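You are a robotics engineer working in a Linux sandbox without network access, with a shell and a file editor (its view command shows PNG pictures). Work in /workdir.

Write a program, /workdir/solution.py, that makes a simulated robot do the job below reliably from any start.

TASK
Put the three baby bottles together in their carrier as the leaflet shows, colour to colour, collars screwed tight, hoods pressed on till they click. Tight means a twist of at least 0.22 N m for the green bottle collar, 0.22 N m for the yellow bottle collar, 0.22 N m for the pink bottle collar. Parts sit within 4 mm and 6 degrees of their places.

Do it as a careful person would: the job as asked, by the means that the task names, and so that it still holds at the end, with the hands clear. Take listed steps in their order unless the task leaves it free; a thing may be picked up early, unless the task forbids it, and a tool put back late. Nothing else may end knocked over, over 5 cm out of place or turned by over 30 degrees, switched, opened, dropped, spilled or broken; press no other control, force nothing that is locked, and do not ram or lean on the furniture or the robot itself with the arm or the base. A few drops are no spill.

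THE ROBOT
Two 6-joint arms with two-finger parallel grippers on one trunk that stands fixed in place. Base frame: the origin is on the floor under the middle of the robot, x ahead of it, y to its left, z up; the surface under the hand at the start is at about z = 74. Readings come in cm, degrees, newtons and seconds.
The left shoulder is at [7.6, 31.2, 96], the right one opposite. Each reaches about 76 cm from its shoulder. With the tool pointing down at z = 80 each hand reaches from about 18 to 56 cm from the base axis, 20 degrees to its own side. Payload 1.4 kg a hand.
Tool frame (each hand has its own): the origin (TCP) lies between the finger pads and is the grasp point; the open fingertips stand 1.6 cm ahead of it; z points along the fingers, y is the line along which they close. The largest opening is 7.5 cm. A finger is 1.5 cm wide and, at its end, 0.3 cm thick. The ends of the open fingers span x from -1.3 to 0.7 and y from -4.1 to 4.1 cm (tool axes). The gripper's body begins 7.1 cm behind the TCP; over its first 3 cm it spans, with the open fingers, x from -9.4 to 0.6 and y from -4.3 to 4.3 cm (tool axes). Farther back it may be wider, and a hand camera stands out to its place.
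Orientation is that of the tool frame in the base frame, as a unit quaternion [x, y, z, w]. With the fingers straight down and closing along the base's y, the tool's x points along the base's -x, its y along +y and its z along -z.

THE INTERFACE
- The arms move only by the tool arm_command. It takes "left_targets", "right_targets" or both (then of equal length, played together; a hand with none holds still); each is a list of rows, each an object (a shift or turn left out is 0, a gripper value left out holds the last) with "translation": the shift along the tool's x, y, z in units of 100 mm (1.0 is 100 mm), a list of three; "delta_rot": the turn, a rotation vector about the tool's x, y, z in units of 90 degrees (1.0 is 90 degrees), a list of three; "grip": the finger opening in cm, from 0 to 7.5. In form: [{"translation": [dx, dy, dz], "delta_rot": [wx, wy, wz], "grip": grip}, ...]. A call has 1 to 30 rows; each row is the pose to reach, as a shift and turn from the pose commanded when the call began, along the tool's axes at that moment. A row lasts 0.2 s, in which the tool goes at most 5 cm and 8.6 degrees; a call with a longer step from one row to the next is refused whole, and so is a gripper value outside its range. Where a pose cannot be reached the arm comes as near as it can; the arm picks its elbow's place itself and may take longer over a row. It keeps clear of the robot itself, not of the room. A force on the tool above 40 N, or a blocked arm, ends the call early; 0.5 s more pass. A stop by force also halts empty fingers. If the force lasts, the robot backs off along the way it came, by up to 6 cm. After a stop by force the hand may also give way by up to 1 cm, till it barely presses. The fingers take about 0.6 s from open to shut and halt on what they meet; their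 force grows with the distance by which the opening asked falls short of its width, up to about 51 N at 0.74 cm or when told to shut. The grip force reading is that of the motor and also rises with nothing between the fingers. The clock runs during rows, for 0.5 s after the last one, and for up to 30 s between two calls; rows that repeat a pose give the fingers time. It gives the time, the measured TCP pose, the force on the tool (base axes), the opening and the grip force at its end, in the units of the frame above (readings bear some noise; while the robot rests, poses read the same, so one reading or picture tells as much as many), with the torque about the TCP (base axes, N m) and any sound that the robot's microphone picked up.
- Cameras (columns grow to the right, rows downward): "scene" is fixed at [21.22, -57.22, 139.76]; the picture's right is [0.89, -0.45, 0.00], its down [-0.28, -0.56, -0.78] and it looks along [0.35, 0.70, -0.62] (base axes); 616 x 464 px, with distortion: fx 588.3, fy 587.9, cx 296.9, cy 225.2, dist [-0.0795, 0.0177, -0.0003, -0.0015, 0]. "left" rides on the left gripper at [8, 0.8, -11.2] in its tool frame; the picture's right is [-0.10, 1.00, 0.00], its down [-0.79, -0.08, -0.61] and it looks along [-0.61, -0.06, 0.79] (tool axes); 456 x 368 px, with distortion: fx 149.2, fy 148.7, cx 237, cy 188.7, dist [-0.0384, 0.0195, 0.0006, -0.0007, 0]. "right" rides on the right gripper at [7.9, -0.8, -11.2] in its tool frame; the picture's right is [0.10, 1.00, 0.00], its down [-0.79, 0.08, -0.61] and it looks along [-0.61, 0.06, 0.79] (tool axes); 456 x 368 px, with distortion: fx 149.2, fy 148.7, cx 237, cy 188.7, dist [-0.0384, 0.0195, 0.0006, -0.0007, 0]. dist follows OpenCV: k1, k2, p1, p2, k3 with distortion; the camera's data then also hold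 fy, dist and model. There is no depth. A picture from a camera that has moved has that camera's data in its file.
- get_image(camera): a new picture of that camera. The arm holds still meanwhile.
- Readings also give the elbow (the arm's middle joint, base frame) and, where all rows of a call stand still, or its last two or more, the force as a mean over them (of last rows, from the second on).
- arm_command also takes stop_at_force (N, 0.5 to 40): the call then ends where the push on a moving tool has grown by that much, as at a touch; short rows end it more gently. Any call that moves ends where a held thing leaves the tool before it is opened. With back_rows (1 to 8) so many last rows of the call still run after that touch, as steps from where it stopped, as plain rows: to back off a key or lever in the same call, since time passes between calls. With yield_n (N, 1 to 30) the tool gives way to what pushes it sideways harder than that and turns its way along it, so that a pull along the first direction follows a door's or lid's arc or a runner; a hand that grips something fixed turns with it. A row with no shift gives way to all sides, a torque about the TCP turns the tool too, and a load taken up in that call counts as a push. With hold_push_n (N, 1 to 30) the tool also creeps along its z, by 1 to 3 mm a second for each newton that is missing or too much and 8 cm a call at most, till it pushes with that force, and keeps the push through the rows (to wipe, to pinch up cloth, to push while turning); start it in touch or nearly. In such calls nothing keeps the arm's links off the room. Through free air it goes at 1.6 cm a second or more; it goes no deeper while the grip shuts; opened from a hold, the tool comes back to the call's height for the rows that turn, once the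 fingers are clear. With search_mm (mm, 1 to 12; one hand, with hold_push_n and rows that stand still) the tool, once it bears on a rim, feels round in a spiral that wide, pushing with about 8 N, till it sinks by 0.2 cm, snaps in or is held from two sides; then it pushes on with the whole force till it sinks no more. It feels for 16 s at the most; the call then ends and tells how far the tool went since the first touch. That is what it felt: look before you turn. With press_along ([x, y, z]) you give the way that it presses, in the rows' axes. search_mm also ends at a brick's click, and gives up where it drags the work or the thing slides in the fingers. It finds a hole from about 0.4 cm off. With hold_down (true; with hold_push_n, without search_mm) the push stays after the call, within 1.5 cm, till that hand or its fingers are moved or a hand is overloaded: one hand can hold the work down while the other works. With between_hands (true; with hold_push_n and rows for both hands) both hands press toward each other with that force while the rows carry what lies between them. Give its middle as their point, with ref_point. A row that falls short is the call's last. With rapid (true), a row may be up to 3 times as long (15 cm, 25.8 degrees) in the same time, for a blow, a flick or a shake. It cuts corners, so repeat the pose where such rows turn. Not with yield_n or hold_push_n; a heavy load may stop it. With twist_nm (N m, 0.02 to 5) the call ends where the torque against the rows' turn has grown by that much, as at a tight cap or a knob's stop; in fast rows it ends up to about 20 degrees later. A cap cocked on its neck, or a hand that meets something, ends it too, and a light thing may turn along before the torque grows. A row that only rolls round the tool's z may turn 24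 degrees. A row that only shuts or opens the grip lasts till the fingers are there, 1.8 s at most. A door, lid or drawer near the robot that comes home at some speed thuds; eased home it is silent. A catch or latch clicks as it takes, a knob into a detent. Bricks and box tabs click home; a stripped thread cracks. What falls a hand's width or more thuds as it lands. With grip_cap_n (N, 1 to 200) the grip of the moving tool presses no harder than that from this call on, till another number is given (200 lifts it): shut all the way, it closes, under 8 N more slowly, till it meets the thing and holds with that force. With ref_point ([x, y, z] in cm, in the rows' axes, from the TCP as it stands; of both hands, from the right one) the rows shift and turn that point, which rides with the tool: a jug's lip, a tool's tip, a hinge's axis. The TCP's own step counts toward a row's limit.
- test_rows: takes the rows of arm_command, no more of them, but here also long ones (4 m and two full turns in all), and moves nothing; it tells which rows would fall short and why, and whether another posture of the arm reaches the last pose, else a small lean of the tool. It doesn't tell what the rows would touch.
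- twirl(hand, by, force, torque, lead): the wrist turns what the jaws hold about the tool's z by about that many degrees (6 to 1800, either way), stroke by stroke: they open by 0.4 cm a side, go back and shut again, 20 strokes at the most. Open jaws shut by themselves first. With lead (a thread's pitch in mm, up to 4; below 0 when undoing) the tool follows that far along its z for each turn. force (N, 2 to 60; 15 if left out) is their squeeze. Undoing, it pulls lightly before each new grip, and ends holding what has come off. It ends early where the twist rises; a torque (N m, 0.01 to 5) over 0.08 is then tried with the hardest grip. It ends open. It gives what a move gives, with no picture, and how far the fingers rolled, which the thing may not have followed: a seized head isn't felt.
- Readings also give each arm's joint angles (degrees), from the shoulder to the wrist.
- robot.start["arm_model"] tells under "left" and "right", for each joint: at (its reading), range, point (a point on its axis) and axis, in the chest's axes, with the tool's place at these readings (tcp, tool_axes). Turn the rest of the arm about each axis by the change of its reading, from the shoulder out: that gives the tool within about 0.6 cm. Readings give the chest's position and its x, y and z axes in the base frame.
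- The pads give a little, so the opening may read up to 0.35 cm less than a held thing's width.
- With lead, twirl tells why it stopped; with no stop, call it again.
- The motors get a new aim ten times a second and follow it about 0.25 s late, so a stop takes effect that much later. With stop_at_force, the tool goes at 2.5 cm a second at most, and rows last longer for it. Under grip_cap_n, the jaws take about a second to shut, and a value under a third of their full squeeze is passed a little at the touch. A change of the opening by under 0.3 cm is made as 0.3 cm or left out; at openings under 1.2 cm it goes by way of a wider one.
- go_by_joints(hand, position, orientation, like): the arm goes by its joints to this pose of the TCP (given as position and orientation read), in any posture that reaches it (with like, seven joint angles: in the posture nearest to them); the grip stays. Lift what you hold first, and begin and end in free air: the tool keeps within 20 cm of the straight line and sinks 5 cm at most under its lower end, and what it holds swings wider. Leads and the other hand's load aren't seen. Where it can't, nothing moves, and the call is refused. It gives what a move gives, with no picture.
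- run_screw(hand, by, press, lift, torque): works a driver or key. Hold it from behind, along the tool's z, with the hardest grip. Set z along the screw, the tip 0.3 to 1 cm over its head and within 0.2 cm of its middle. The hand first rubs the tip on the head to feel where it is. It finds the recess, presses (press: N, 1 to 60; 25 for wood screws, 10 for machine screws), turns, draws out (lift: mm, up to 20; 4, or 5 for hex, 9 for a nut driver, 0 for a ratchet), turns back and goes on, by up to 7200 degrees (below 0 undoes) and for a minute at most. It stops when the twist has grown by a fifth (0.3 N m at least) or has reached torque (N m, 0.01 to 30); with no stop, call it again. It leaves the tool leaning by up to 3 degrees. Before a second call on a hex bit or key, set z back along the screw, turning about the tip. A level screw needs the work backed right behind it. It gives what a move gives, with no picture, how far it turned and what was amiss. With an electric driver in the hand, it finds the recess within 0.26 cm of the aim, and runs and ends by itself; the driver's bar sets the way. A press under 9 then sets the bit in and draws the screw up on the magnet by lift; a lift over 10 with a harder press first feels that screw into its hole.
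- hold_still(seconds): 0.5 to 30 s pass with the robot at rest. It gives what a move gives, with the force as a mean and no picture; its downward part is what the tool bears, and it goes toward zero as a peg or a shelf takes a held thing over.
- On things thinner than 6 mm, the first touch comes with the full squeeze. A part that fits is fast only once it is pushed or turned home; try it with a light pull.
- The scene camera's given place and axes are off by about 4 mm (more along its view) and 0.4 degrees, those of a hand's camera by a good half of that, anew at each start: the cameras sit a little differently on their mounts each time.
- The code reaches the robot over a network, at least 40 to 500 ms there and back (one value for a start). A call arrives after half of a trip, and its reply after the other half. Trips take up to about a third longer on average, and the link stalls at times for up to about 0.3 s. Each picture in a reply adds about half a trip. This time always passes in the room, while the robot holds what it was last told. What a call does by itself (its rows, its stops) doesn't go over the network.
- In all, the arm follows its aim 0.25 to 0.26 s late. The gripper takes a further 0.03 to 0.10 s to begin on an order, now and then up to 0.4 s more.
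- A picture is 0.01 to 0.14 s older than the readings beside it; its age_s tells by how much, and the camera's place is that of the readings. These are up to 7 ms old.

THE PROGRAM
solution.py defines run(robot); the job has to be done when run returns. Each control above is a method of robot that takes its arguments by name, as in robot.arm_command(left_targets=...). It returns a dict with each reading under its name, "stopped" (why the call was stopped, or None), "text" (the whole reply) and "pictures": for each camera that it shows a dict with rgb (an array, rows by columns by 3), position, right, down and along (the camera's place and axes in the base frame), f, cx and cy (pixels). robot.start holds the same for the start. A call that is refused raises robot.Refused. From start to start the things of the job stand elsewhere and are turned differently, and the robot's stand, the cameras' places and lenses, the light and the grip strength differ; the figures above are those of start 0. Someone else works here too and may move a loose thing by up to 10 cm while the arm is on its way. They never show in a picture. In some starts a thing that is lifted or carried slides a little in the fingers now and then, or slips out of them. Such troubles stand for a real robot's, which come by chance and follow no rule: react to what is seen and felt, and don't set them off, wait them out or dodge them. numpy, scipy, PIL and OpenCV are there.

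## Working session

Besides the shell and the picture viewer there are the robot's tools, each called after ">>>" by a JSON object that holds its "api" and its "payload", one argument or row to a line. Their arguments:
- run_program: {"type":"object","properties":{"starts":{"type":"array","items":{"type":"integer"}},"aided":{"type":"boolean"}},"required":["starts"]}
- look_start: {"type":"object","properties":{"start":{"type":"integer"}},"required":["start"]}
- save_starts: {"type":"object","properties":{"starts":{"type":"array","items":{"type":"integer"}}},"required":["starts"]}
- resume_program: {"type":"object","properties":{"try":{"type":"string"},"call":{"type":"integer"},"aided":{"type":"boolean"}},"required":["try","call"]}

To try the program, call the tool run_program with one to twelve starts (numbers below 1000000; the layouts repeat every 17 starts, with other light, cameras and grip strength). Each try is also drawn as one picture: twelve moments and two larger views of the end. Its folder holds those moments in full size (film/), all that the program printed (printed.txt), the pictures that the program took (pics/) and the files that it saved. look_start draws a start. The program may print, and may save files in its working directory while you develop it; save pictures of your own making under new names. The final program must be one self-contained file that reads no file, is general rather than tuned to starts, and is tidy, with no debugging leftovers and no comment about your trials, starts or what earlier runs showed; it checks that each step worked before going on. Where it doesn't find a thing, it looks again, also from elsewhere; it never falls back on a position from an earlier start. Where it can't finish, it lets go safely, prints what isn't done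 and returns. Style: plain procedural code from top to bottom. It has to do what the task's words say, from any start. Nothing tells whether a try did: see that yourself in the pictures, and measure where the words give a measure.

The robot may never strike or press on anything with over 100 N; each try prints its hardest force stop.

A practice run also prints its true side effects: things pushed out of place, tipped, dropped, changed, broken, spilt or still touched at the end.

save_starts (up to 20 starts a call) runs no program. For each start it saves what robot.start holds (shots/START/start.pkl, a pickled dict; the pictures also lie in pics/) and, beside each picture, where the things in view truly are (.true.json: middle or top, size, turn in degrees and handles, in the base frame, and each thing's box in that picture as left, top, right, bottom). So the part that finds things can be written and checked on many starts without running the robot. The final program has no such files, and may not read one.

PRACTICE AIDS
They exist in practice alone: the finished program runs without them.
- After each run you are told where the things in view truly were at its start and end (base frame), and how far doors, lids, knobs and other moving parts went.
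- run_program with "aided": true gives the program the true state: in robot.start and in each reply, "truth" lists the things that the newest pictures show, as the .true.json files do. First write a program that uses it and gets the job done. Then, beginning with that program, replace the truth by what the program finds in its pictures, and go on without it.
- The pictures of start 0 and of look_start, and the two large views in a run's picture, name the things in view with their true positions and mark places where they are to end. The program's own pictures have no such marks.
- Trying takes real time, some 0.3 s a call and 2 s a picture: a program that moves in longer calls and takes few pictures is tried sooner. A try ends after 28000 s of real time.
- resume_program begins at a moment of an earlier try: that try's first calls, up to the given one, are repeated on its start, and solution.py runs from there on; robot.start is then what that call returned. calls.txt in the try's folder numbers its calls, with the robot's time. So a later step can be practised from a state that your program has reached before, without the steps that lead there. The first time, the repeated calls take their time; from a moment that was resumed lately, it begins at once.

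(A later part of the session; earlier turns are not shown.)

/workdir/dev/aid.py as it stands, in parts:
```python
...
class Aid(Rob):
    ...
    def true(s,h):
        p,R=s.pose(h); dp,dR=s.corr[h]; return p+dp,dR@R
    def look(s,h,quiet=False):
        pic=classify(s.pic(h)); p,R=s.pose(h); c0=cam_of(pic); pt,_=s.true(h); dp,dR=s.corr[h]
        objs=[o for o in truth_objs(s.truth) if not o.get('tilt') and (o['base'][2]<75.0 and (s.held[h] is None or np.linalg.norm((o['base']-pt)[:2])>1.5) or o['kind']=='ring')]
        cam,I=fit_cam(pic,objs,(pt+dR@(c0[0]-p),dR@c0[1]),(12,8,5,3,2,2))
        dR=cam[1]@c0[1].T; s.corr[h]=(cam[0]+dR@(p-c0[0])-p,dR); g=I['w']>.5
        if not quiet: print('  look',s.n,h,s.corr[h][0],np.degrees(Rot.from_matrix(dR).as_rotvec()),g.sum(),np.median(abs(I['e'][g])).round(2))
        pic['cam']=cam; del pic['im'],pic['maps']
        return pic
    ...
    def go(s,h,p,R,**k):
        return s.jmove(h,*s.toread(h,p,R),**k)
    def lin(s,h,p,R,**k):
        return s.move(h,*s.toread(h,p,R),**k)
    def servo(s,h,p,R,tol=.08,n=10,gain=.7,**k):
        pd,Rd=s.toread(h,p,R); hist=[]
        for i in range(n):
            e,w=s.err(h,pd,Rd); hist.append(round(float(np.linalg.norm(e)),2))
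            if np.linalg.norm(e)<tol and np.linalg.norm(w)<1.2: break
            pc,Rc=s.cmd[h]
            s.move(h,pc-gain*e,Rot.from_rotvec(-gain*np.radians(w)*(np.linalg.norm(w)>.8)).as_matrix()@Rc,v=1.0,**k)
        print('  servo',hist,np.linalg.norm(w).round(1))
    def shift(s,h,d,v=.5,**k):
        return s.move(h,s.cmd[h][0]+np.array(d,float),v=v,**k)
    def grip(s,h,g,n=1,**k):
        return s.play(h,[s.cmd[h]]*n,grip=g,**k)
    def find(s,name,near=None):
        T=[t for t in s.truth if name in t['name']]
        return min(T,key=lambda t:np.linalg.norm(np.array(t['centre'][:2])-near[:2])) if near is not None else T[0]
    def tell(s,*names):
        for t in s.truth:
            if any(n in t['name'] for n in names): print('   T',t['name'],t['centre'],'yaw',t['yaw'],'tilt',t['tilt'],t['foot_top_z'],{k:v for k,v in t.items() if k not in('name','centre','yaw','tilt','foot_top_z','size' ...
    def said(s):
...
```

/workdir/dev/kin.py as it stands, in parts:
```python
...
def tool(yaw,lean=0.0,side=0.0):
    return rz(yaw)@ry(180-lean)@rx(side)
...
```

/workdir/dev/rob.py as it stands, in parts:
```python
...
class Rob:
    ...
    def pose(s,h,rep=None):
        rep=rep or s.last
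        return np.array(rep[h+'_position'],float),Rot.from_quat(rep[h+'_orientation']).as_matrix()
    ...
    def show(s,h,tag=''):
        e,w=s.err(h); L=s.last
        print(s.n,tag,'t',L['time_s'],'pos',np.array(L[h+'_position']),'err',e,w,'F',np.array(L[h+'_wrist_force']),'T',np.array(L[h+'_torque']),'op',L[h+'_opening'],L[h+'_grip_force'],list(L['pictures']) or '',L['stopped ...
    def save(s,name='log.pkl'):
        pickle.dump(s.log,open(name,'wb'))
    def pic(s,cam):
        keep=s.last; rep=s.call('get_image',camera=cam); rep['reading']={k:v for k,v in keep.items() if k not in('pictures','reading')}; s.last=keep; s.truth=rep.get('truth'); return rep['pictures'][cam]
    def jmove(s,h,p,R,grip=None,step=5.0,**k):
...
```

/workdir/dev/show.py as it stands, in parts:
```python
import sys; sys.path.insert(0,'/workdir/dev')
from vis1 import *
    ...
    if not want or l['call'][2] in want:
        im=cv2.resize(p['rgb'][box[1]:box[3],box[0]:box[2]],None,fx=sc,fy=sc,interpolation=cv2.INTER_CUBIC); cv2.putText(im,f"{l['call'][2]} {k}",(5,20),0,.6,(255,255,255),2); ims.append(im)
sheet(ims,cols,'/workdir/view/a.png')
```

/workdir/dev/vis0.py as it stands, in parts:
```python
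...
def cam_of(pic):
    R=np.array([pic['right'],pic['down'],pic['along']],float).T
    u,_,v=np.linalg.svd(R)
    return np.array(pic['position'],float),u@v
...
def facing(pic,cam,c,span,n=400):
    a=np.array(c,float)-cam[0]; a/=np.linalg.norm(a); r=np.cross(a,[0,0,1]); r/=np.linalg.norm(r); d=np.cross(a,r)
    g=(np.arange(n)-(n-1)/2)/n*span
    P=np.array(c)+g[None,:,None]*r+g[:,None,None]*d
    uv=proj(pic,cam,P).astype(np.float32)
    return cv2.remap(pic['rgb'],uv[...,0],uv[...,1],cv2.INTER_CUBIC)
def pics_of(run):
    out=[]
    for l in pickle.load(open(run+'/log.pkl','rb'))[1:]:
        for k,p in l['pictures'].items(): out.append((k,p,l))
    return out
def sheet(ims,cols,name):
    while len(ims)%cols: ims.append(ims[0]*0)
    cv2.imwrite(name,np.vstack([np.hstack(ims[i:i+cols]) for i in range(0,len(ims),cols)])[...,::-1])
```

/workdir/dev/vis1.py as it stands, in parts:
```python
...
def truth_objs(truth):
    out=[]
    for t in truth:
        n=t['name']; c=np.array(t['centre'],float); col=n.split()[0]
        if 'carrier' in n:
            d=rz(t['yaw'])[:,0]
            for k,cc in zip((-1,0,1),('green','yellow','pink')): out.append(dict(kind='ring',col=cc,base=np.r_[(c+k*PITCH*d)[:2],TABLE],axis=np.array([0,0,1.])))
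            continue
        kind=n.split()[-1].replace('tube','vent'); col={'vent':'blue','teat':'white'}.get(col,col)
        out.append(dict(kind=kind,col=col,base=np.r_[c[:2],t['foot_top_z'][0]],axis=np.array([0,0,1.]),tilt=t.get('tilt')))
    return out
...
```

View /workdir/view/a.png

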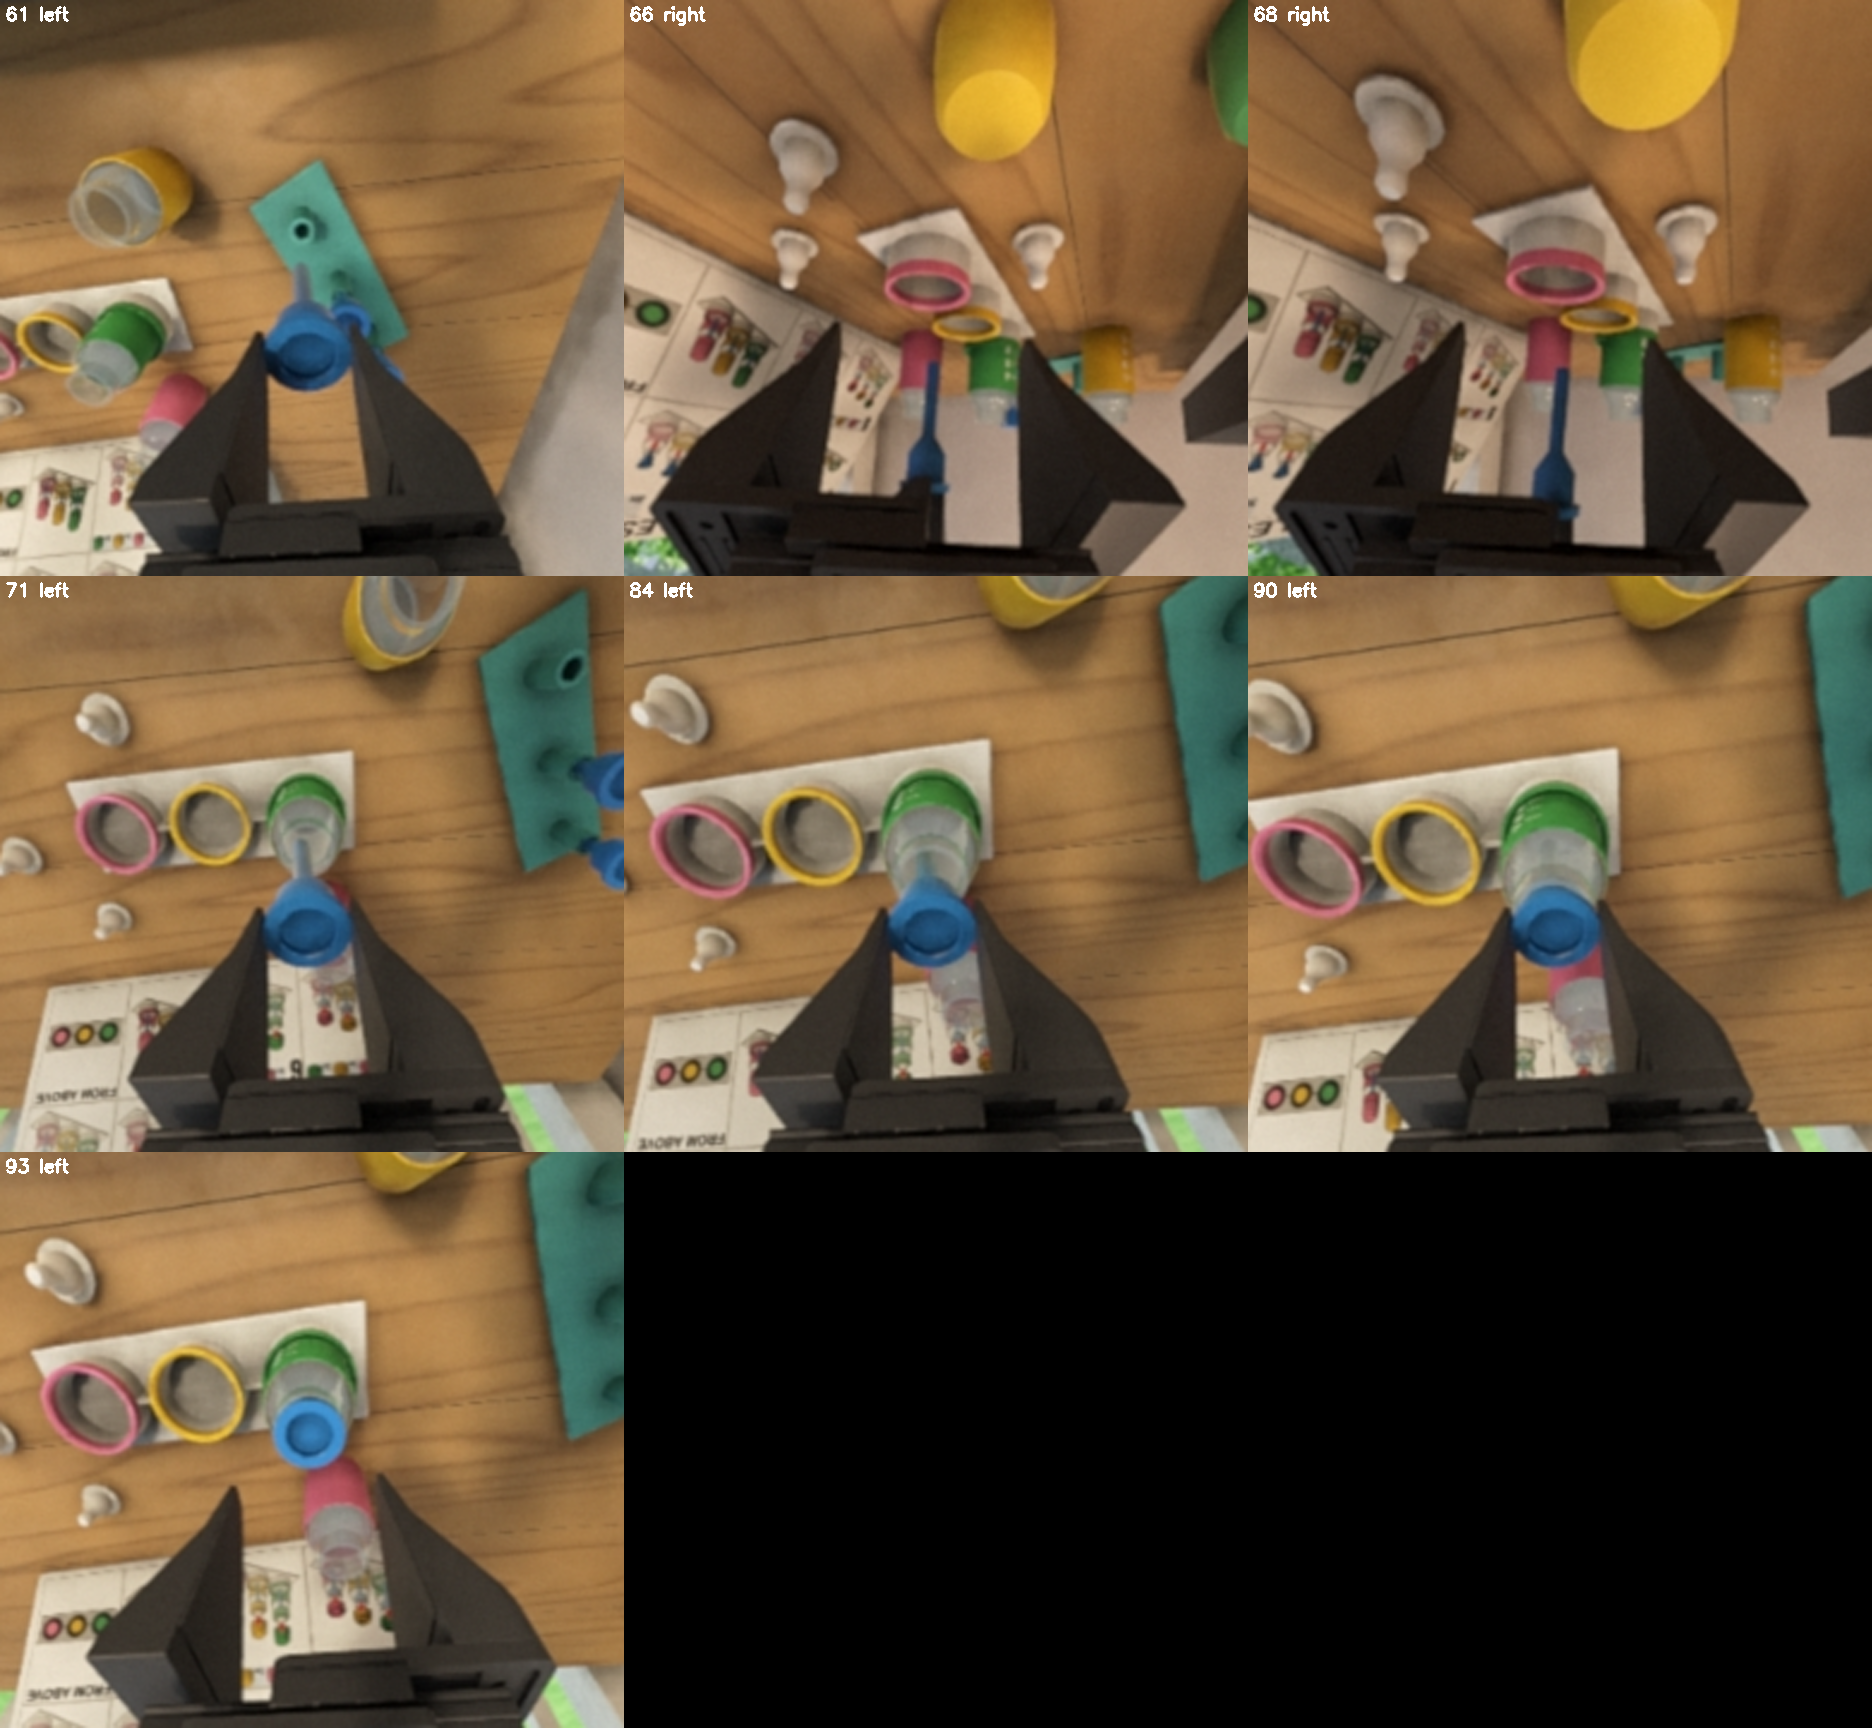

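```bash
cd /workdir; cat >> dev/aid.py <<'E'
def pick(r,h,xy,z,R,opening,force,hover=6):
    r.go(h,np.r_[xy,z+hover],R,grip=opening); r.look(h,1)
    r.lin(h,np.r_[xy,z+hover/2],R,v=1); r.look(h,1); r.servo(h,np.r_[xy,z+hover/2],R,.15)
    r.shift(h,[0,0,-hover/2]); r.look(h,1); r.servo(h,np.r_[xy,z],R,.1)
    r.grip(h,0,grip_cap_n=force); r.show(h,'grip'); r.held[h]=1
def side_view(r,h,c,yaw,lean=50,back=15):
    R=tool(yaw,lean); cam=np.array(c)-rz(yaw)@[back,0,0]
    p=cam-R@[8,0,-11.2]; r.jmove(h,p,R); r.pic(h)
def tellnear(r,xy,d=3):
    for t in r.truth:
        if np.linalg.norm(np.array(t['centre'][:2])-xy[:2])<d or 'carrier' in t['name']: print('   T',t['name'][:14],t['centre'],'yaw',t['yaw'],'tilt',t['tilt'],t['foot_top_z'],{k:v for k,v in t.items() if k not in('name','centre','yaw','tilt','foot_top_z','size','box')} or '')
E
cat > solution.py <<'E'
import sys, os
sys.path.insert(0,'/workdir/dev')
import numpy as np
from aid import *
def run(robot):
    r=Aid(robot)
    try: main(r)
    finally: r.save()
def over(r,h,name,b,z,R):
    r.go(h,[b[0],b[1],z+3],R); r.look(h,1); v=r.find(name,np.array(b)); off=np.array(v['centre'])-r.true(h)[0]; off[2]=v['foot_top_z'][0]-r.true(h)[0][2]; print('off',off,v['tilt'])
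    r.lin(h,np.r_[b[:2],z]-off,R,v=1); r.look(h,1); r.servo(h,np.r_[b[:2],z]-off,R); r.look(h); tellnear(r,b)
def main(r):
    h='left'; R=tool(-30); r.look(h); b=np.array(r.find('vent',np.array([38,19]))['centre'])
    r.go(h,[31,5,93],R)
    pick(r,h,[30.4,4.2],76.5,R,4.5,8)
    r.look(h); tellnear(r,np.array([30.4,4.2]))
    r.shift(h,[0,0,14],v=2); r.go(h,[38,3,88],tool(-10)); r.look(h)
    side_view(r,'right',[38,3,89],60,40,16); r.pic('right')
    r.jmove('right',[25,-25,95],tool(40,20))
    R=tool(-10); r.go(h,[38,3,93],R)
    over(r,h,'teat',b,87.4,R)
    for i in range(5):
        r.shift(h,[0,0,-.3]); r.show(h)
    r.look(h); tellnear(r,b)
    r.grip(h,4.5); r.held[h]=None; r.shift(h,[0,0,5],v=1); r.look(h); tellnear(r,b)
    r.go(h,[30,35,97],R)
    h='right'; R=tool(20); r.jmove(h,[42,-21,90],R); r.look(h)
    pick(r,h,[42.1,-20.8],76.0,R,6.5,15)
    r.shift(h,[0,0,14],v=2); r.go(h,[42,3,84],tool(30)); r.look(h); r.held[h]=1
    r.servo(h,[42,3,76.3],tool(30),.3); r.grip(h,6.5); r.held[h]=None; r.shift(h,[0,0,12],v=2); r.jmove(h,[25,-25,95],tool(40,20))
    h='left'; R=tool(-30); r.go(h,[40,8,95],R); r.look(h); c=r.find('green bottle collar')['centre']
    pick(r,h,c[:2],76.0,R,6.5,15)
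    r.shift(h,[0,0,18],v=2); R=tool(-30)
    over(r,h,'green bottle collar',b,91,R)
    r.shift(h,[0,0,-3]); r.look(h); tellnear(r,b); r.show(h)
    for i in range(9):
        r.shift(h,[0,0,-.3]); r.show(h)
    r.look(h); tellnear(r,b)
    r.shift(h,[0,0,0])
E
```

```text
(no output)
```

>>> {"api": "resume_program", "payload": {
  "try": "runs/008_start4",
  "call": 92,
  "aided": true
}}

```text
start 4: the program crashed; ended at 138 s after 59 calls; force stops 0; side effects: dc green collar is still touched; picture: runs/009_start4/film.png
truly, at the start (base frame, cm): bottle carrier middle [38.3, 11.3, 75.9], turned -89.0 degrees; green sleeved bottle middle [27.0, 13.0, 79.6], turned -83.0 degrees; vent tube middle [29.8, 36.9, 79.3], turned -64.0 degrees; teat middle [40.3, -8.2, 76.1], turned 87.0 degrees; yellow sleeved bottle middle [26.1, 25.5, 79.6], turned -51.0 degrees; vent tube middle [35.7, 39.7, 79.3], turned -64.0 degrees; teat middle [47.7, -1.9, 76.1], turned 100.0 degrees; pink sleeved bottle middle [47.9, 20.6, 79.6], turned 73.0 degrees; vent tube middle [41.5, 42.5, 79.3], turned -64.0 degrees; teat middle [30.4, 4.2, 76.1], turned -15.0 degrees; green bottle collar middle [42.1, -20.8, 75.3], turned 89.0 degrees; green bottle hood middle [20.0, -5.4, 76.0], turned -134.0 degrees; yellow bottle collar middle [36.7, -33.7, 75.3], turned -71.0 degrees; yellow bottle hood middle [29.8, -8.7, 76.0], turned 160.0 degrees; pink bottle collar middle [56.4, -30.8, 75.3], turned -25.0 degrees; pink bottle hood middle [19.5, -15.7, 76.0], turned 61.0 degrees
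truly, at the end (base frame, cm): bottle carrier middle [38.3, 11.3, 75.9], turned -89.0 degrees; green sleeved bottle middle [38.0, 19.3, 80.3], turned -63.0 degrees; vent tube middle [38.1, 19.3, 81.9], turned -71.0 degrees; teat middle [40.3, -8.2, 76.1], turned 87.0 degrees; yellow sleeved bottle middle [26.1, 25.5, 79.6], turned -51.0 degrees; vent tube middle [35.7, 39.7, 79.3], turned -64.0 degrees; teat middle [47.7, -1.9, 76.1], turned 100.0 degrees; pink sleeved bottle middle [47.9, 20.6, 79.6], turned 73.0 degrees; vent tube middle [41.5, 42.5, 79.3], turned -64.0 degrees; teat middle [38.1, 19.2, 88.4], turned 2.0 degrees; green bottle collar middle [42.2, -20.3, 88.9], turned 90.0 degrees; green bottle hood middle [20.0, -5.4, 76.0], turned -134.0 degrees; yellow bottle collar middle [36.7, -33.7, 75.3], turned -71.0 degrees; yellow bottle hood middle [29.8, -8.7, 76.0], turned 160.0 degrees; pink bottle collar middle [56.4, -30.8, 75.3], turned -25.0 degrees; pink bottle hood middle [19.5, -15.7, 76.0], turned 61.0 degrees
.4] 
   T teat [38.0, 19.0, 89.8] yaw 4.0 tilt 0 [87.7, 91.9] 
35  t 115.4 pos [37.59 18.49 90.12] err [-0.61 -0.06  0.35] [-0.55  0.63 -0.37] F [-0.3  1.4  2.2] T [-0.04  0.1  -0.03] op 1.75 7.5  
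36  t 116.2 pos [37.61 18.44 89.91] err [-0.59 -0.11  0.44] [-0.55  0.63 -0.37] F [-0.8  1.3  2.5] T [-0.05  0.06 -0.05] op 1.75 6.7  
37  t 116.9 pos [37.68 18.38 89.58] err [-0.52 -0.17  0.41] [-0.55  0.63 -0.49] F [-1.2  0.9  1.9] T [-0.05  0.09 -0.06] op 1.75 7.3  
38  t 117.7 pos [37.72 18.43 89.26] err [-0.48 -0.12  0.39] [-0.54  0.74 -0.49] F [-0.9  0.3  2.3] T [-0.04  0.08 -0.04] op 1.75 7.4  
39  t 118.5 pos [37.59 18.46 88.97] err [-0.61 -0.09  0.4 ] [-0.54  0.74 -0.49] F [ 0.9 -0.4  4. ] T [-0.04  0.07 -0.03] op 1.75 7.1  
  look 40 left [ 0.47  0.23 -0.16] [ 1.76  2.48 -1.61] 505 0.29
   T bottle carrier [38.3, 11.3, 75.9] yaw -89.0 tilt 0 [74.0, 77.8] 
   T green sleeved  [38.0, 19.3, 80.3] yaw -63.0 tilt 0 [74.7, 85.9] 
   T vent tube [38.1, 19.3, 81.9] yaw -71.0 tilt 0 [77.4, 86.4] 
   T teat [38.0, 18.9, 88.5] yaw 4.0 tilt 0 [86.4, 90.6] 
  look 43 left [ 0.63  0.2  -0.37] [ 1.71  2.29 -1.68] 585 0.34
   T bottle carrier [38.3, 11.3, 75.9] yaw -89.0 tilt 0 [74.0, 77.8] 
   T green sleeved  [38.0, 19.3, 80.3] yaw -63.0 tilt 0 [74.7, 85.9] 
   T vent tube [38.1, 19.3, 81.9] yaw -71.0 tilt 0 [77.4, 86.4] 
   T teat [38.1, 19.2, 88.4] yaw 2.0 tilt 10 [85.9, 90.8] 
  look 46 right [ 0.45 -0.19 -0.01] [-0.79  1.14  0.51] 477 0.25
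  servo [2.14, 0.77, 0.12] 0.5
  servo [0.21, 0.18, 0.11, 0.08] 0.6
58 grip t 136.4 pos [ 41.91 -20.5   75.93] err [-0.49 -2.15  0.67] [-1.54  0.37 -0.47] F [-1.4 -1.3  1.3] T [-0.04 -0.05 -0.01] op 4.6 10.3  
Traceback (most recent call last):
  File "solution.py", line 7, in run
    try: main(r)
         ~~~~^^^
  File "solution.py", line 29, in main
    r.shift(h,[0,0,14],v=2); r.go(h,[42,3,84],tool(30)); r.look(h); r.held[h]=1
                             ~~~~^^^^^^^^^^^^^^^^^^^^^^
  File "/workdir/dev/aid.py", line 20, in go
    return s.jmove(h,*s.toread(h,p,R),**k)
           ~~~~~~~^^^^^^^^^^^^^^^^^^^^^^^^
  File "/workdir/dev/rob.py", line 45, in jmove
    assert margin(q1)>-8,(p,q1)
           ^^^^^^^^^^^^^
AssertionError: (array([41.68,  3.31, 83.94]), array([41.96, 75.55, 15.55, 86.69, 89.99, 11.99]))
```

```bash
cd /workdir; head -c 1900 runs/009_start4/printed.txt | cut -c1-170; cat > dev/t.py <<'E'
import sys; sys.path.insert(0,'dev')
from vis1 import *
P=pics_of('runs/009_start4'); print([(k,l['call'][2]) for k,p,l in P])
ims=[]
for k,p,l in P:
    T=[t for t in l['truth'] if t['name']=='teat' and (t['centre'][2]>77 or abs(t['centre'][0]-30.4)<1)]
    if T and l['call'][2]>8 and l['call'][2]<47:
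        im=facing(p,cam_of(p),T[0]['centre'],9,380).copy(); cv2.putText(im,f"{l['call'][2]} {k}",(5,20),0,.6,(255,255,255),2); ims.append(im)
sheet(ims,5,'view/a.png')
E
python3 dev/t.py
```

```text
  look 1 left [ 0.63  0.28 -0.35] [ 1.78  2.21 -1.6 ] 603 0.33
  servo [0.77, 0.18, 0.08] 0.2
  servo [0.2, 0.17, 0.16, 0.12, 0.11, 0.08] 0.3
16 grip t 98.9 pos [29.69  3.45 76.79] err [-0.43  0.08  0.21] [ 0.02 -0.1  -0.27] F [-0.1 -2.  -0.4] T [ 0.03 -0.01  0.01] op 1.76 7.3  
  look 17 left [ 0.75  0.6  -0.37] [ 2.97  1.   -1.85] 390 0.35
   T bottle carrier [38.3, 11.3, 75.9] yaw -89.0 tilt 0 [74.0, 77.8] 
   T teat [30.4, 4.3, 76.1] yaw -15.0 tilt 0 [74.0, 78.2] 
  look 20 left [ 0.65  0.53 -0.37] [ 2.89  1.17 -1.93] 572 0.26
off [ 0.07  0.27 -2.62] 3
  servo [0.73, 0.11, 0.1, 0.1, 0.07] 0.7
  look 34 left [ 0.51  0.31 -0.18] [ 1.77  2.57 -1.53] 534 0.29
   T bottle carrier [38.3, 11.3, 75.9] yaw -89.0 tilt 0 [74.0, 77.8] 
   T green sleeved  [38.0, 19.3, 80.3] yaw -63.0 tilt 0 [74.7, 85.9] 
   T vent tube [38.1, 19.3, 81.9] yaw -71.0 tilt 0 [77.4, 86.4] 
   T teat [38.0, 19.0, 89.8] yaw 4.0 tilt 0 [87.7, 91.9] 
35  t 115.4 pos [37.59 18.49 90.12] err [-0.61 -0.06  0.35] [-0.55  0.63 -0.37] F [-0.3  1.4  2.2] T [-0.04  0.1  -0.03] op 1.75 7.5  
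36  t 116.2 pos [37.61 18.44 89.91] err [-0.59 -0.11  0.44] [-0.55  0.63 -0.37] F [-0.8  1.3  2.5] T [-0.05  0.06 -0.05] op 1.75 6.7  
37  t 116.9 pos [37.68 18.38 89.58] err [-0.52 -0.17  0.41] [-0.55  0.63 -0.49] F [-1.2  0.9  1.9] T [-0.05  0.09 -0.06] op 1.75 7.3  
38  t 117.7 pos [37.72 18.43 89.26] err [-0.48 -0.12  0.39] [-0.54  0.74 -0.49] F [-0.9  0.3  2.3] T [-0.04  0.08 -0.04] op 1.75 7.4  
39  t 118.5 pos [37.59 18.46 88.97] err [-0.61 -0.09  0.4 ] [-0.54  0.74 -0.49] F [ 0.9 -0.4  4. ] T [-0.04  0.07 -0.03] op 1.75 7.1  
  look 40 left [ 0.47  0.23 -0.16] [ 1.76  2.48 -1.61] 505 0.29
   T bottle carrier [38.3, 11.3, 75.9] yaw -89.0 tilt 0 [74.0, 77.8] 
   T green sleeved  [38.0, 19.3, 80.3] yaw -63.0 tilt 0 [74.7, 85.9] 
   T vent tube [38.1, 19.3, 81.9] yaw -71.0 tilt 0 [77.4, 86.4] 
   T teat [38.0, 18.9, 88
[('left', 1), ('left', 4), ('left', 6), ('left', 10), ('left', 17), ('left', 20), ('right', 22), ('right', 23), ('left', 27), ('left', 29), ('left', 34), ('left', 40), ('left', 43), ('right', 46), ('right', 48), ('right', 50), ('right', 54)]
```

View /workdir/view/a.png

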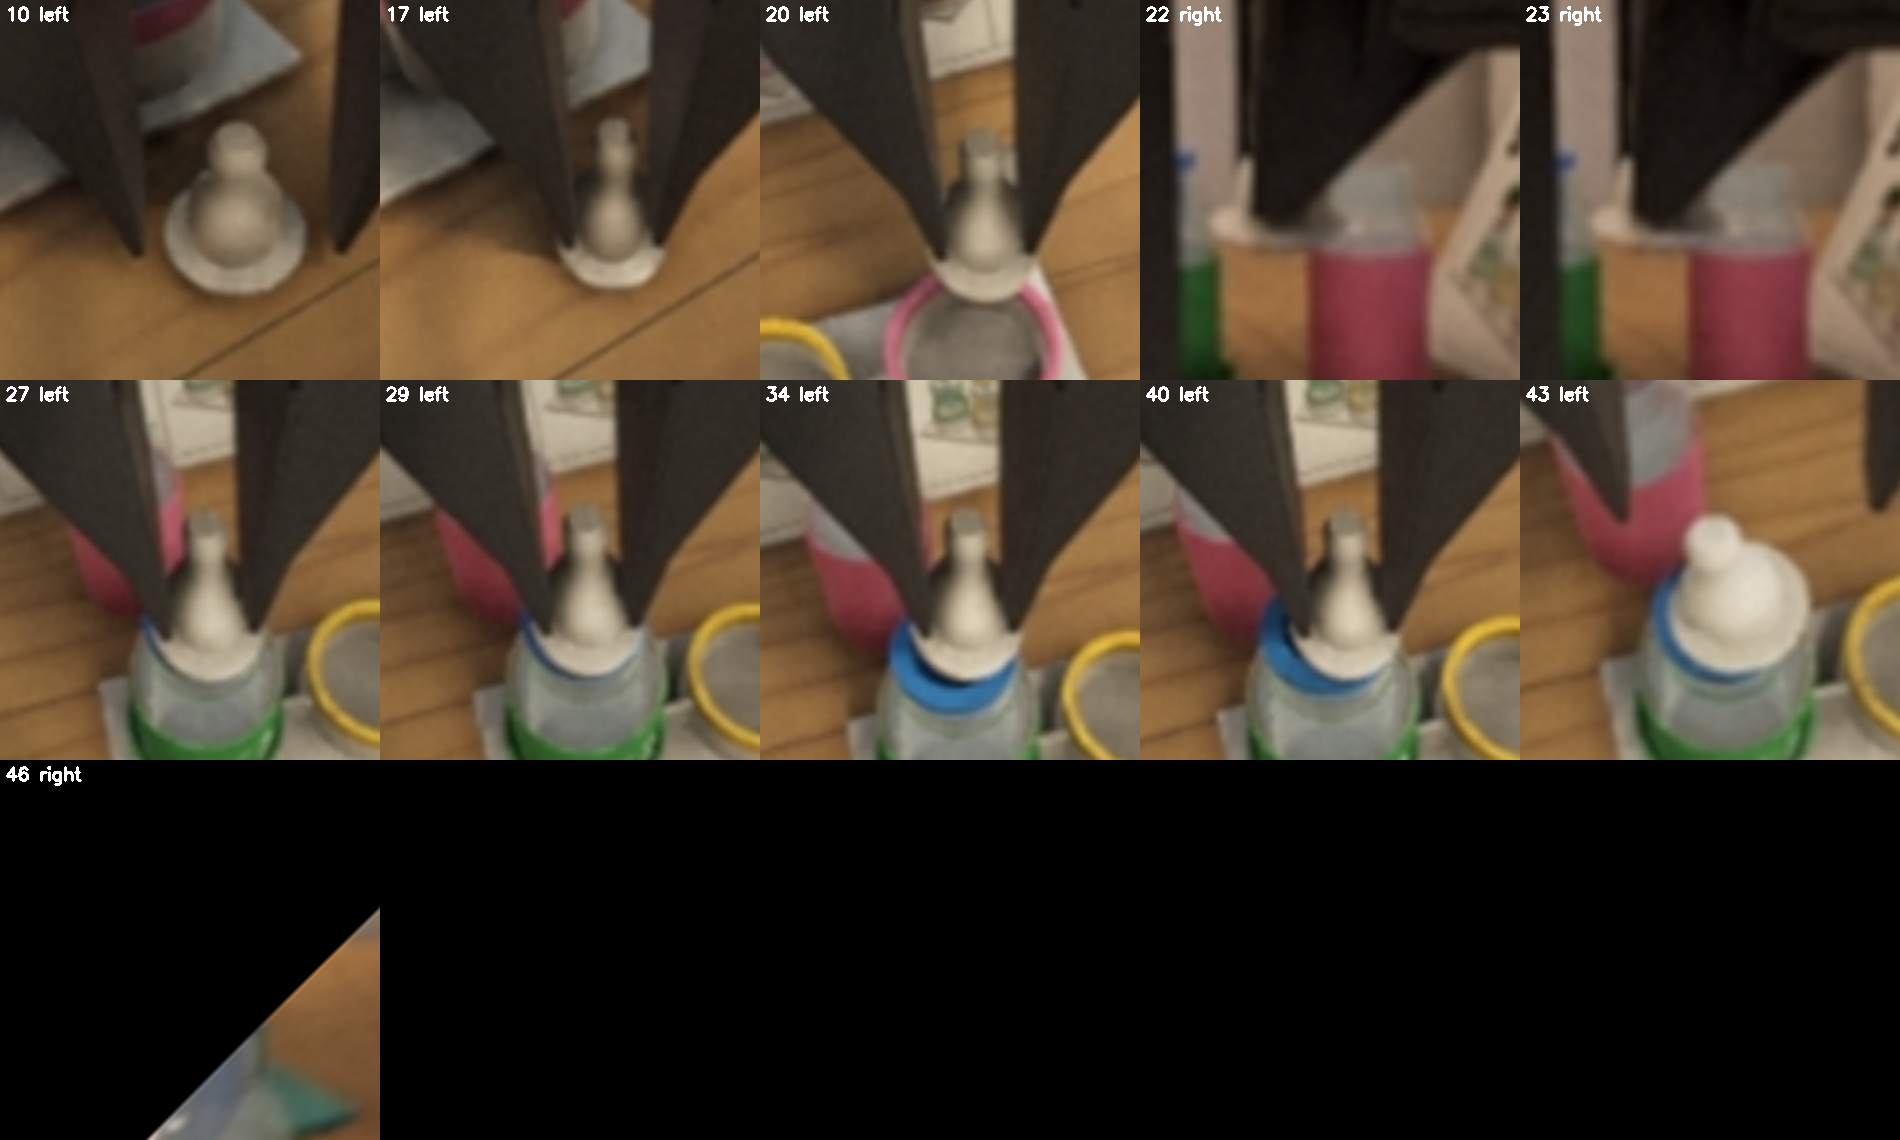

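```bash
cd /workdir; cat >> dev/aid.py <<'E'
def align(r,h,name,b,z,n=6,tol=.12):
    for i in range(n):
        r.pic(h); v=r.find(name,np.array(b)); e=np.r_[np.array(b[:2])-v['centre'][:2],z-v['foot_top_z'][0]]
        print('  align',e,v['tilt'])
        if np.abs(e[:2]).max()<tol and abs(e[2])<.25: break
        r.shift(h,e*(.8 if np.linalg.norm(e)<1 else 1),v=1)
def resync(r,h): r.cmd[h]=r.pose(h)
E
cat > solution.py <<'E'
import sys, os
sys.path.insert(0,'/workdir/dev')
import numpy as np
from aid import *
def run(robot):
    r=Aid(robot)
    try: main(r)
    finally: r.save()
def main(r):
    h='left'; R=tool(-30); r.look(h); b=np.array(r.find('vent',np.array([38,19]))['centre'])
    r.go(h,[31,5,93],R)
    pick(r,h,[30.4,4.2],76.6,R,4.5,3)
    r.look(h); r.show(h); tellnear(r,np.array([30.4,4.2]))
    r.shift(h,[0,0,16],v=2); R=tool(-10); r.go(h,[b[0],b[1],92],R); r.look(h)
    align(r,h,'teat',b,87.4); align(r,h,'teat',b,86.7)
    for i in range(3):
        r.shift(h,[0,0,-.3]); r.show(h)
    r.look(h); tellnear(r,b)
    r.grip(h,4.5); r.held[h]=None; r.shift(h,[0,0,5],v=1); r.look(h); tellnear(r,b)
    r.go(h,[30,35,97],R)
    h='right'; R=tool(20); r.jmove(h,[42,-21,90],R); resync(r,h); r.look(h)
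    pick(r,h,[42.1,-20.8],76.0,R,6.5,15)
    r.shift(h,[0,0,8],v=2); r.go(h,[36,-2,84],tool(30)); r.look(h); r.held[h]=1
    r.shift(h,[0,0,-6],v=1); r.servo(h,[36,-2,76.2],tool(30),.3); r.grip(h,6.5); r.held[h]=None; r.shift(h,[0,0,12],v=2); r.jmove(h,[25,-25,95],tool(40,20))
    h='left'; R=tool(-40); r.go(h,[36,3,95],R); r.look(h); c=r.find('green bottle collar')['centre']
    pick(r,h,c[:2],76.0,R,6.5,15)
    r.shift(h,[0,0,18],v=2); R=tool(-30); r.go(h,[b[0],b[1],95],R); r.look(h)
    align(r,h,'green bottle collar',b,91)
    align(r,h,'green bottle collar',b,88)
    for i in range(12):
        r.shift(h,[0,0,-.3]); r.show(h)
        if i%4==3: r.look(h); tellnear(r,b)
    r.shift(h,[0,0,0])
E
```

```text
(no output)
```

>>> {"api": "resume_program", "payload": {
  "try": "runs/008_start4",
  "call": 92,
  "aided": true
}}

```text
start 4: the program crashed; ended at 86 s after 4 calls; force stops 0; side effects: none; picture: runs/010_start4/film.png
truly, at the start (base frame, cm): bottle carrier middle [38.3, 11.3, 75.9], turned -89.0 degrees; green sleeved bottle middle [27.0, 13.0, 79.6], turned -83.0 degrees; vent tube middle [29.8, 36.9, 79.3], turned -64.0 degrees; teat middle [40.3, -8.2, 76.1], turned 87.0 degrees; yellow sleeved bottle middle [26.1, 25.5, 79.6], turned -51.0 degrees; vent tube middle [35.7, 39.7, 79.3], turned -64.0 degrees; teat middle [47.7, -1.9, 76.1], turned 100.0 degrees; pink sleeved bottle middle [47.9, 20.6, 79.6], turned 73.0 degrees; vent tube middle [41.5, 42.5, 79.3], turned -64.0 degrees; teat middle [30.4, 4.2, 76.1], turned -15.0 degrees; green bottle collar middle [42.1, -20.8, 75.3], turned 89.0 degrees; green bottle hood middle [20.0, -5.4, 76.0], turned -134.0 degrees; yellow bottle collar middle [36.7, -33.7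, 75.3], turned -71.0 degrees; yellow bottle hood middle [29.8, -8.7, 76.0], turned 160.0 degrees; pink bottle collar middle [56.4, -30.8, 75.3], turned -25.0 degrees; pink bottle hood middle [19.5, -15.7, 76.0], turned 61.0 degrees
truly, at the end (base frame, cm): bottle carrier middle [38.3, 11.3, 75.9], turned -89.0 degrees; green sleeved bottle middle [38.0, 19.3, 80.3], turned -63.0 degrees; vent tube middle [38.1, 19.3, 81.9], turned -71.0 degrees; teat middle [40.3, -8.2, 76.1], turned 87.0 degrees; yellow sleeved bottle middle [26.1, 25.5, 79.6], turned -51.0 degrees; vent tube middle [35.7, 39.7, 79.3], turned -64.0 degrees; teat middle [47.7, -1.9, 76.1], turned 100.0 degrees; pink sleeved bottle middle [47.9, 20.6, 79.6], turned 73.0 degrees; vent tube middle [41.5, 42.5, 79.3], turned -64.0 degrees; teat middle [30.4, 4.2, 76.1], turned -15.0 degrees; green bottle collar middle [42.1, -20.8, 75.3], turned 89.0 degrees; green bottle hood middle [20.0, -5.4, 76.0], turned -134.0 degrees; yellow bottle collar middle [36.7, -33.7, 75.3], turned -71.0 degrees; yellow bottle hood middle [29.8, -8.7, 76.0], turned 160.0 degrees; pink bottle collar middle [56.4, -30.8, 75.3], turned -25.0 degrees; pink bottle hood middle [19.5, -15.7, 76.0], turned 61.0 degrees
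  look 1 left [ 0.61  0.31 -0.33] [ 1.78  2.31 -1.61] 598 0.32
Traceback (most recent call last):
  File "solution.py", line 7, in run
    try: main(r)
         ~~~~^^^
  File "solution.py", line 12, in main
    pick(r,h,[30.4,4.2],76.6,R,4.5,3)
    ~~~~^^^^^^^^^^^^^^^^^^^^^^^^^^^^^
  File "/workdir/dev/aid.py", line 44, in pick
    r.go(h,np.r_[xy,z+hover],R,grip=opening); r.look(h,1)
                                              ~~~~~~^^^^^
  File "/workdir/dev/aid.py", line 12, in look
    cam,I=fit_cam(pic,objs,(pt+dR@(c0[0]-p),dR@c0[1]),(12,8,5,3,2,2))
          ~~~~~~~^^^^^^^^^^^^^^^^^^^^^^^^^^^^^^^^^^^^^^^^^^^^^^^^^^^^
  File "/workdir/dev/vis1.py", line 146, in fit_cam
    X,N,s=visible(pic,cam,o,objs)
          ~~~~~~~^^^^^^^^^^^^^^^^
  File "/workdir/dev/vis1.py", line 121, in visible
    t=hits((GLASS if p['kind']=='bottle' else PROF[p['kind']])*[1.08,1],p['base'],p['axis'],eye,X)
                                              ~~~~^^^^^^^^^^^
KeyError: 'leaflet'
```

```bash
cd /workdir; cat runs/010_start4/printed.txt | grep -v carrier | cut -c1-170 | head -c 3600; tail -3 runs/010_start4/calls.txt
```

```text
  look 1 left [ 0.61  0.31 -0.33] [ 1.78  2.31 -1.61] 598 0.32
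Traceback (most recent call last):
  File "solution.py", line 7, in run
    try: main(r)
         ~~~~^^^
  File "solution.py", line 12, in main
    pick(r,h,[30.4,4.2],76.6,R,4.5,3)
    ~~~~^^^^^^^^^^^^^^^^^^^^^^^^^^^^^
  File "/workdir/dev/aid.py", line 44, in pick
    r.go(h,np.r_[xy,z+hover],R,grip=opening); r.look(h,1)
                                              ~~~~~~^^^^^
  File "/workdir/dev/aid.py", line 12, in look
    cam,I=fit_cam(pic,objs,(pt+dR@(c0[0]-p),dR@c0[1]),(12,8,5,3,2,2))
          ~~~~~~~^^^^^^^^^^^^^^^^^^^^^^^^^^^^^^^^^^^^^^^^^^^^^^^^^^^^
  File "/workdir/dev/vis1.py", line 146, in fit_cam
    X,N,s=visible(pic,cam,o,objs)
          ~~~~~~~^^^^^^^^^^^^^^^^
  File "/workdir/dev/vis1.py", line 121, in visible
    t=hits((GLASS if p['kind']=='bottle' else PROF[p['kind']])*[1.08,1],p['base'],p['axis'],eye,X)
                                              ~~~~^^^^^^^^^^^
KeyError: 'leaflet'
94 85.0 s arm_command
95 86.3 s arm_command
96 86.4 s get_image
```

```bash
cd /workdir; python3 -c "
import pickle
L=pickle.load(open('runs/010_start4/log.pkl','rb'))
print([t for t in L[-1]['truth'] if 'leaf' in t['name']])
import glob
for f in glob.glob('runs/*/log.pkl'):
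    print(f,{(t['name']) for l in pickle.load(open(f,'rb')) for t in l.get('truth',[]) if not any(k in t['name'] for k in ('bottle','teat','vent'))})
"; sed -i "s/        kind=n.split()\[-1\].replace('tube','vent');/        if not any(k in n for k in ('bottle','teat','vent tube')): continue\n        kind=n.split()[-1].replace('tube','vent');/" dev/vis1.py
```

```text
[{'name': 'bottle leaflet', 'centre': [65.0, 7.6, 87.3], 'size': [42.0, 19.3, 26.5], 'yaw': -86.0, 'tilt': 0, 'foot_top_z': [74.0, 100.5]}]
runs/005_start4/log.pkl set()
runs/007_start8/log.pkl set()
runs/010_start4/log.pkl set()
runs/003_start4/log.pkl set()
runs/006_start4/log.pkl {'drying stand'}
runs/007_start11/log.pkl {'teal baby t-shirt', 'drying stand'}
runs/007_start7/log.pkl {'drying stand'}
runs/009_start4/log.pkl set()
runs/008_start4/log.pkl set()
```

>>> {"api": "resume_program", "payload": {
  "try": "runs/008_start4",
  "call": 92,
  "aided": true
}}

```text
start 4: the program crashed; ended at 86 s after 4 calls; force stops 0; side effects: none; picture: runs/011_start4/film.png
truly, at the start (base frame, cm): bottle carrier middle [38.3, 11.3, 75.9], turned -89.0 degrees; green sleeved bottle middle [27.0, 13.0, 79.6], turned -83.0 degrees; vent tube middle [29.8, 36.9, 79.3], turned -64.0 degrees; teat middle [40.3, -8.2, 76.1], turned 87.0 degrees; yellow sleeved bottle middle [26.1, 25.5, 79.6], turned -51.0 degrees; vent tube middle [35.7, 39.7, 79.3], turned -64.0 degrees; teat middle [47.7, -1.9, 76.1], turned 100.0 degrees; pink sleeved bottle middle [47.9, 20.6, 79.6], turned 73.0 degrees; vent tube middle [41.5, 42.5, 79.3], turned -64.0 degrees; teat middle [30.4, 4.2, 76.1], turned -15.0 degrees; green bottle collar middle [42.1, -20.8, 75.3], turned 89.0 degrees; green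 bottle hood middle [20.0, -5.4, 76.0], turned -134.0 degrees; yellow bottle collar middle [36.7, -33.7, 75.3], turned -71.0 degrees; yellow bottle hood middle [29.8, -8.7, 76.0], turned 160.0 degrees; pink bottle collar middle [56.4, -30.8, 75.3], turned -25.0 degrees; pink bottle hood middle [19.5, -15.7, 76.0], turned 61.0 degrees
truly, at the end (base frame, cm): bottle carrier middle [38.3, 11.3, 75.9], turned -89.0 degrees; green sleeved bottle middle [38.0, 19.3, 80.3], turned -63.0 degrees; vent tube middle [38.1, 19.3, 81.9], turned -71.0 degrees; teat middle [40.3, -8.2, 76.1], turned 87.0 degrees; yellow sleeved bottle middle [26.1, 25.5, 79.6], turned -51.0 degrees; vent tube middle [35.7, 39.7, 79.3], turned -64.0 degrees; teat middle [47.7, -1.9, 76.1], turned 100.0 degrees; pink sleeved bottle middle [47.9, 20.6, 79.6], turned 73.0 degrees; vent tube middle [41.5, 42.5, 79.3], turned -64.0 degrees; teat middle [30.4, 4.2, 76.1], turned -15.0 degrees; green bottle collar middle [42.1, -20.8, 75.3], turned 89.0 degrees; green bottle hood middle [20.0, -5.4, 76.0], turned -134.0 degrees; yellow bottle collar middle [36.7, -33.7, 75.3], turned -71.0 degrees; yellow bottle hood middle [29.8, -8.7, 76.0], turned 160.0 degrees; pink bottle collar middle [56.4, -30.8, 75.3], turned -25.0 degrees; pink bottle hood middle [19.5, -15.7, 76.0], turned 61.0 degrees
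  look 1 left [ 0.63  0.28 -0.35] [ 1.78  2.2  -1.6 ] 599 0.33
Traceback (most recent call last):
  File "solution.py", line 7, in run
    try: main(r)
         ~~~~^^^
  File "solution.py", line 12, in main
    pick(r,h,[30.4,4.2],76.6,R,4.5,3)
    ~~~~^^^^^^^^^^^^^^^^^^^^^^^^^^^^^
  File "/workdir/dev/aid.py", line 44, in pick
    r.go(h,np.r_[xy,z+hover],R,grip=opening); r.look(h,1)
                                              ~~~~~~^^^^^
  File "/workdir/dev/aid.py", line 12, in look
    cam,I=fit_cam(pic,objs,(pt+dR@(c0[0]-p),dR@c0[1]),(12,8,5,3,2,2))
          ~~~~~~~^^^^^^^^^^^^^^^^^^^^^^^^^^^^^^^^^^^^^^^^^^^^^^^^^^^^
  File "/workdir/dev/vis1.py", line 147, in fit_cam
    X,N,s=visible(pic,cam,o,objs)
          ~~~~~~~^^^^^^^^^^^^^^^^
  File "/workdir/dev/vis1.py", line 122, in visible
    t=hits((GLASS if p['kind']=='bottle' else PROF[p['kind']])*[1.08,1],p['base'],p['axis'],eye,X)
                                              ~~~~^^^^^^^^^^^
KeyError: 'leaflet'
```

```bash
cd /workdir; cat runs/011_start4/printed.txt | grep -v carrier | cut -c1-170 | head -c 3300; tail -3 runs/011_start4/calls.txt
```

```text
  look 1 left [ 0.63  0.28 -0.35] [ 1.78  2.2  -1.6 ] 599 0.33
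Traceback (most recent call last):
  File "solution.py", line 7, in run
    try: main(r)
         ~~~~^^^
  File "solution.py", line 12, in main
    pick(r,h,[30.4,4.2],76.6,R,4.5,3)
    ~~~~^^^^^^^^^^^^^^^^^^^^^^^^^^^^^
  File "/workdir/dev/aid.py", line 44, in pick
    r.go(h,np.r_[xy,z+hover],R,grip=opening); r.look(h,1)
                                              ~~~~~~^^^^^
  File "/workdir/dev/aid.py", line 12, in look
    cam,I=fit_cam(pic,objs,(pt+dR@(c0[0]-p),dR@c0[1]),(12,8,5,3,2,2))
          ~~~~~~~^^^^^^^^^^^^^^^^^^^^^^^^^^^^^^^^^^^^^^^^^^^^^^^^^^^^
  File "/workdir/dev/vis1.py", line 147, in fit_cam
    X,N,s=visible(pic,cam,o,objs)
          ~~~~~~~^^^^^^^^^^^^^^^^
  File "/workdir/dev/vis1.py", line 122, in visible
    t=hits((GLASS if p['kind']=='bottle' else PROF[p['kind']])*[1.08,1],p['base'],p['axis'],eye,X)
                                              ~~~~^^^^^^^^^^^
KeyError: 'leaflet'
94 84.9 s arm_command
95 86.2 s arm_command
96 86.2 s get_image
```

```bash
cd /workdir; sed -i "s/if not any(k in n for k in ('bottle','teat','vent tube')): continue/if n.split()[-1] not in ('bottle','teat','tube','collar','hood'): continue/" dev/vis1.py
```

```text
(no output)
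```

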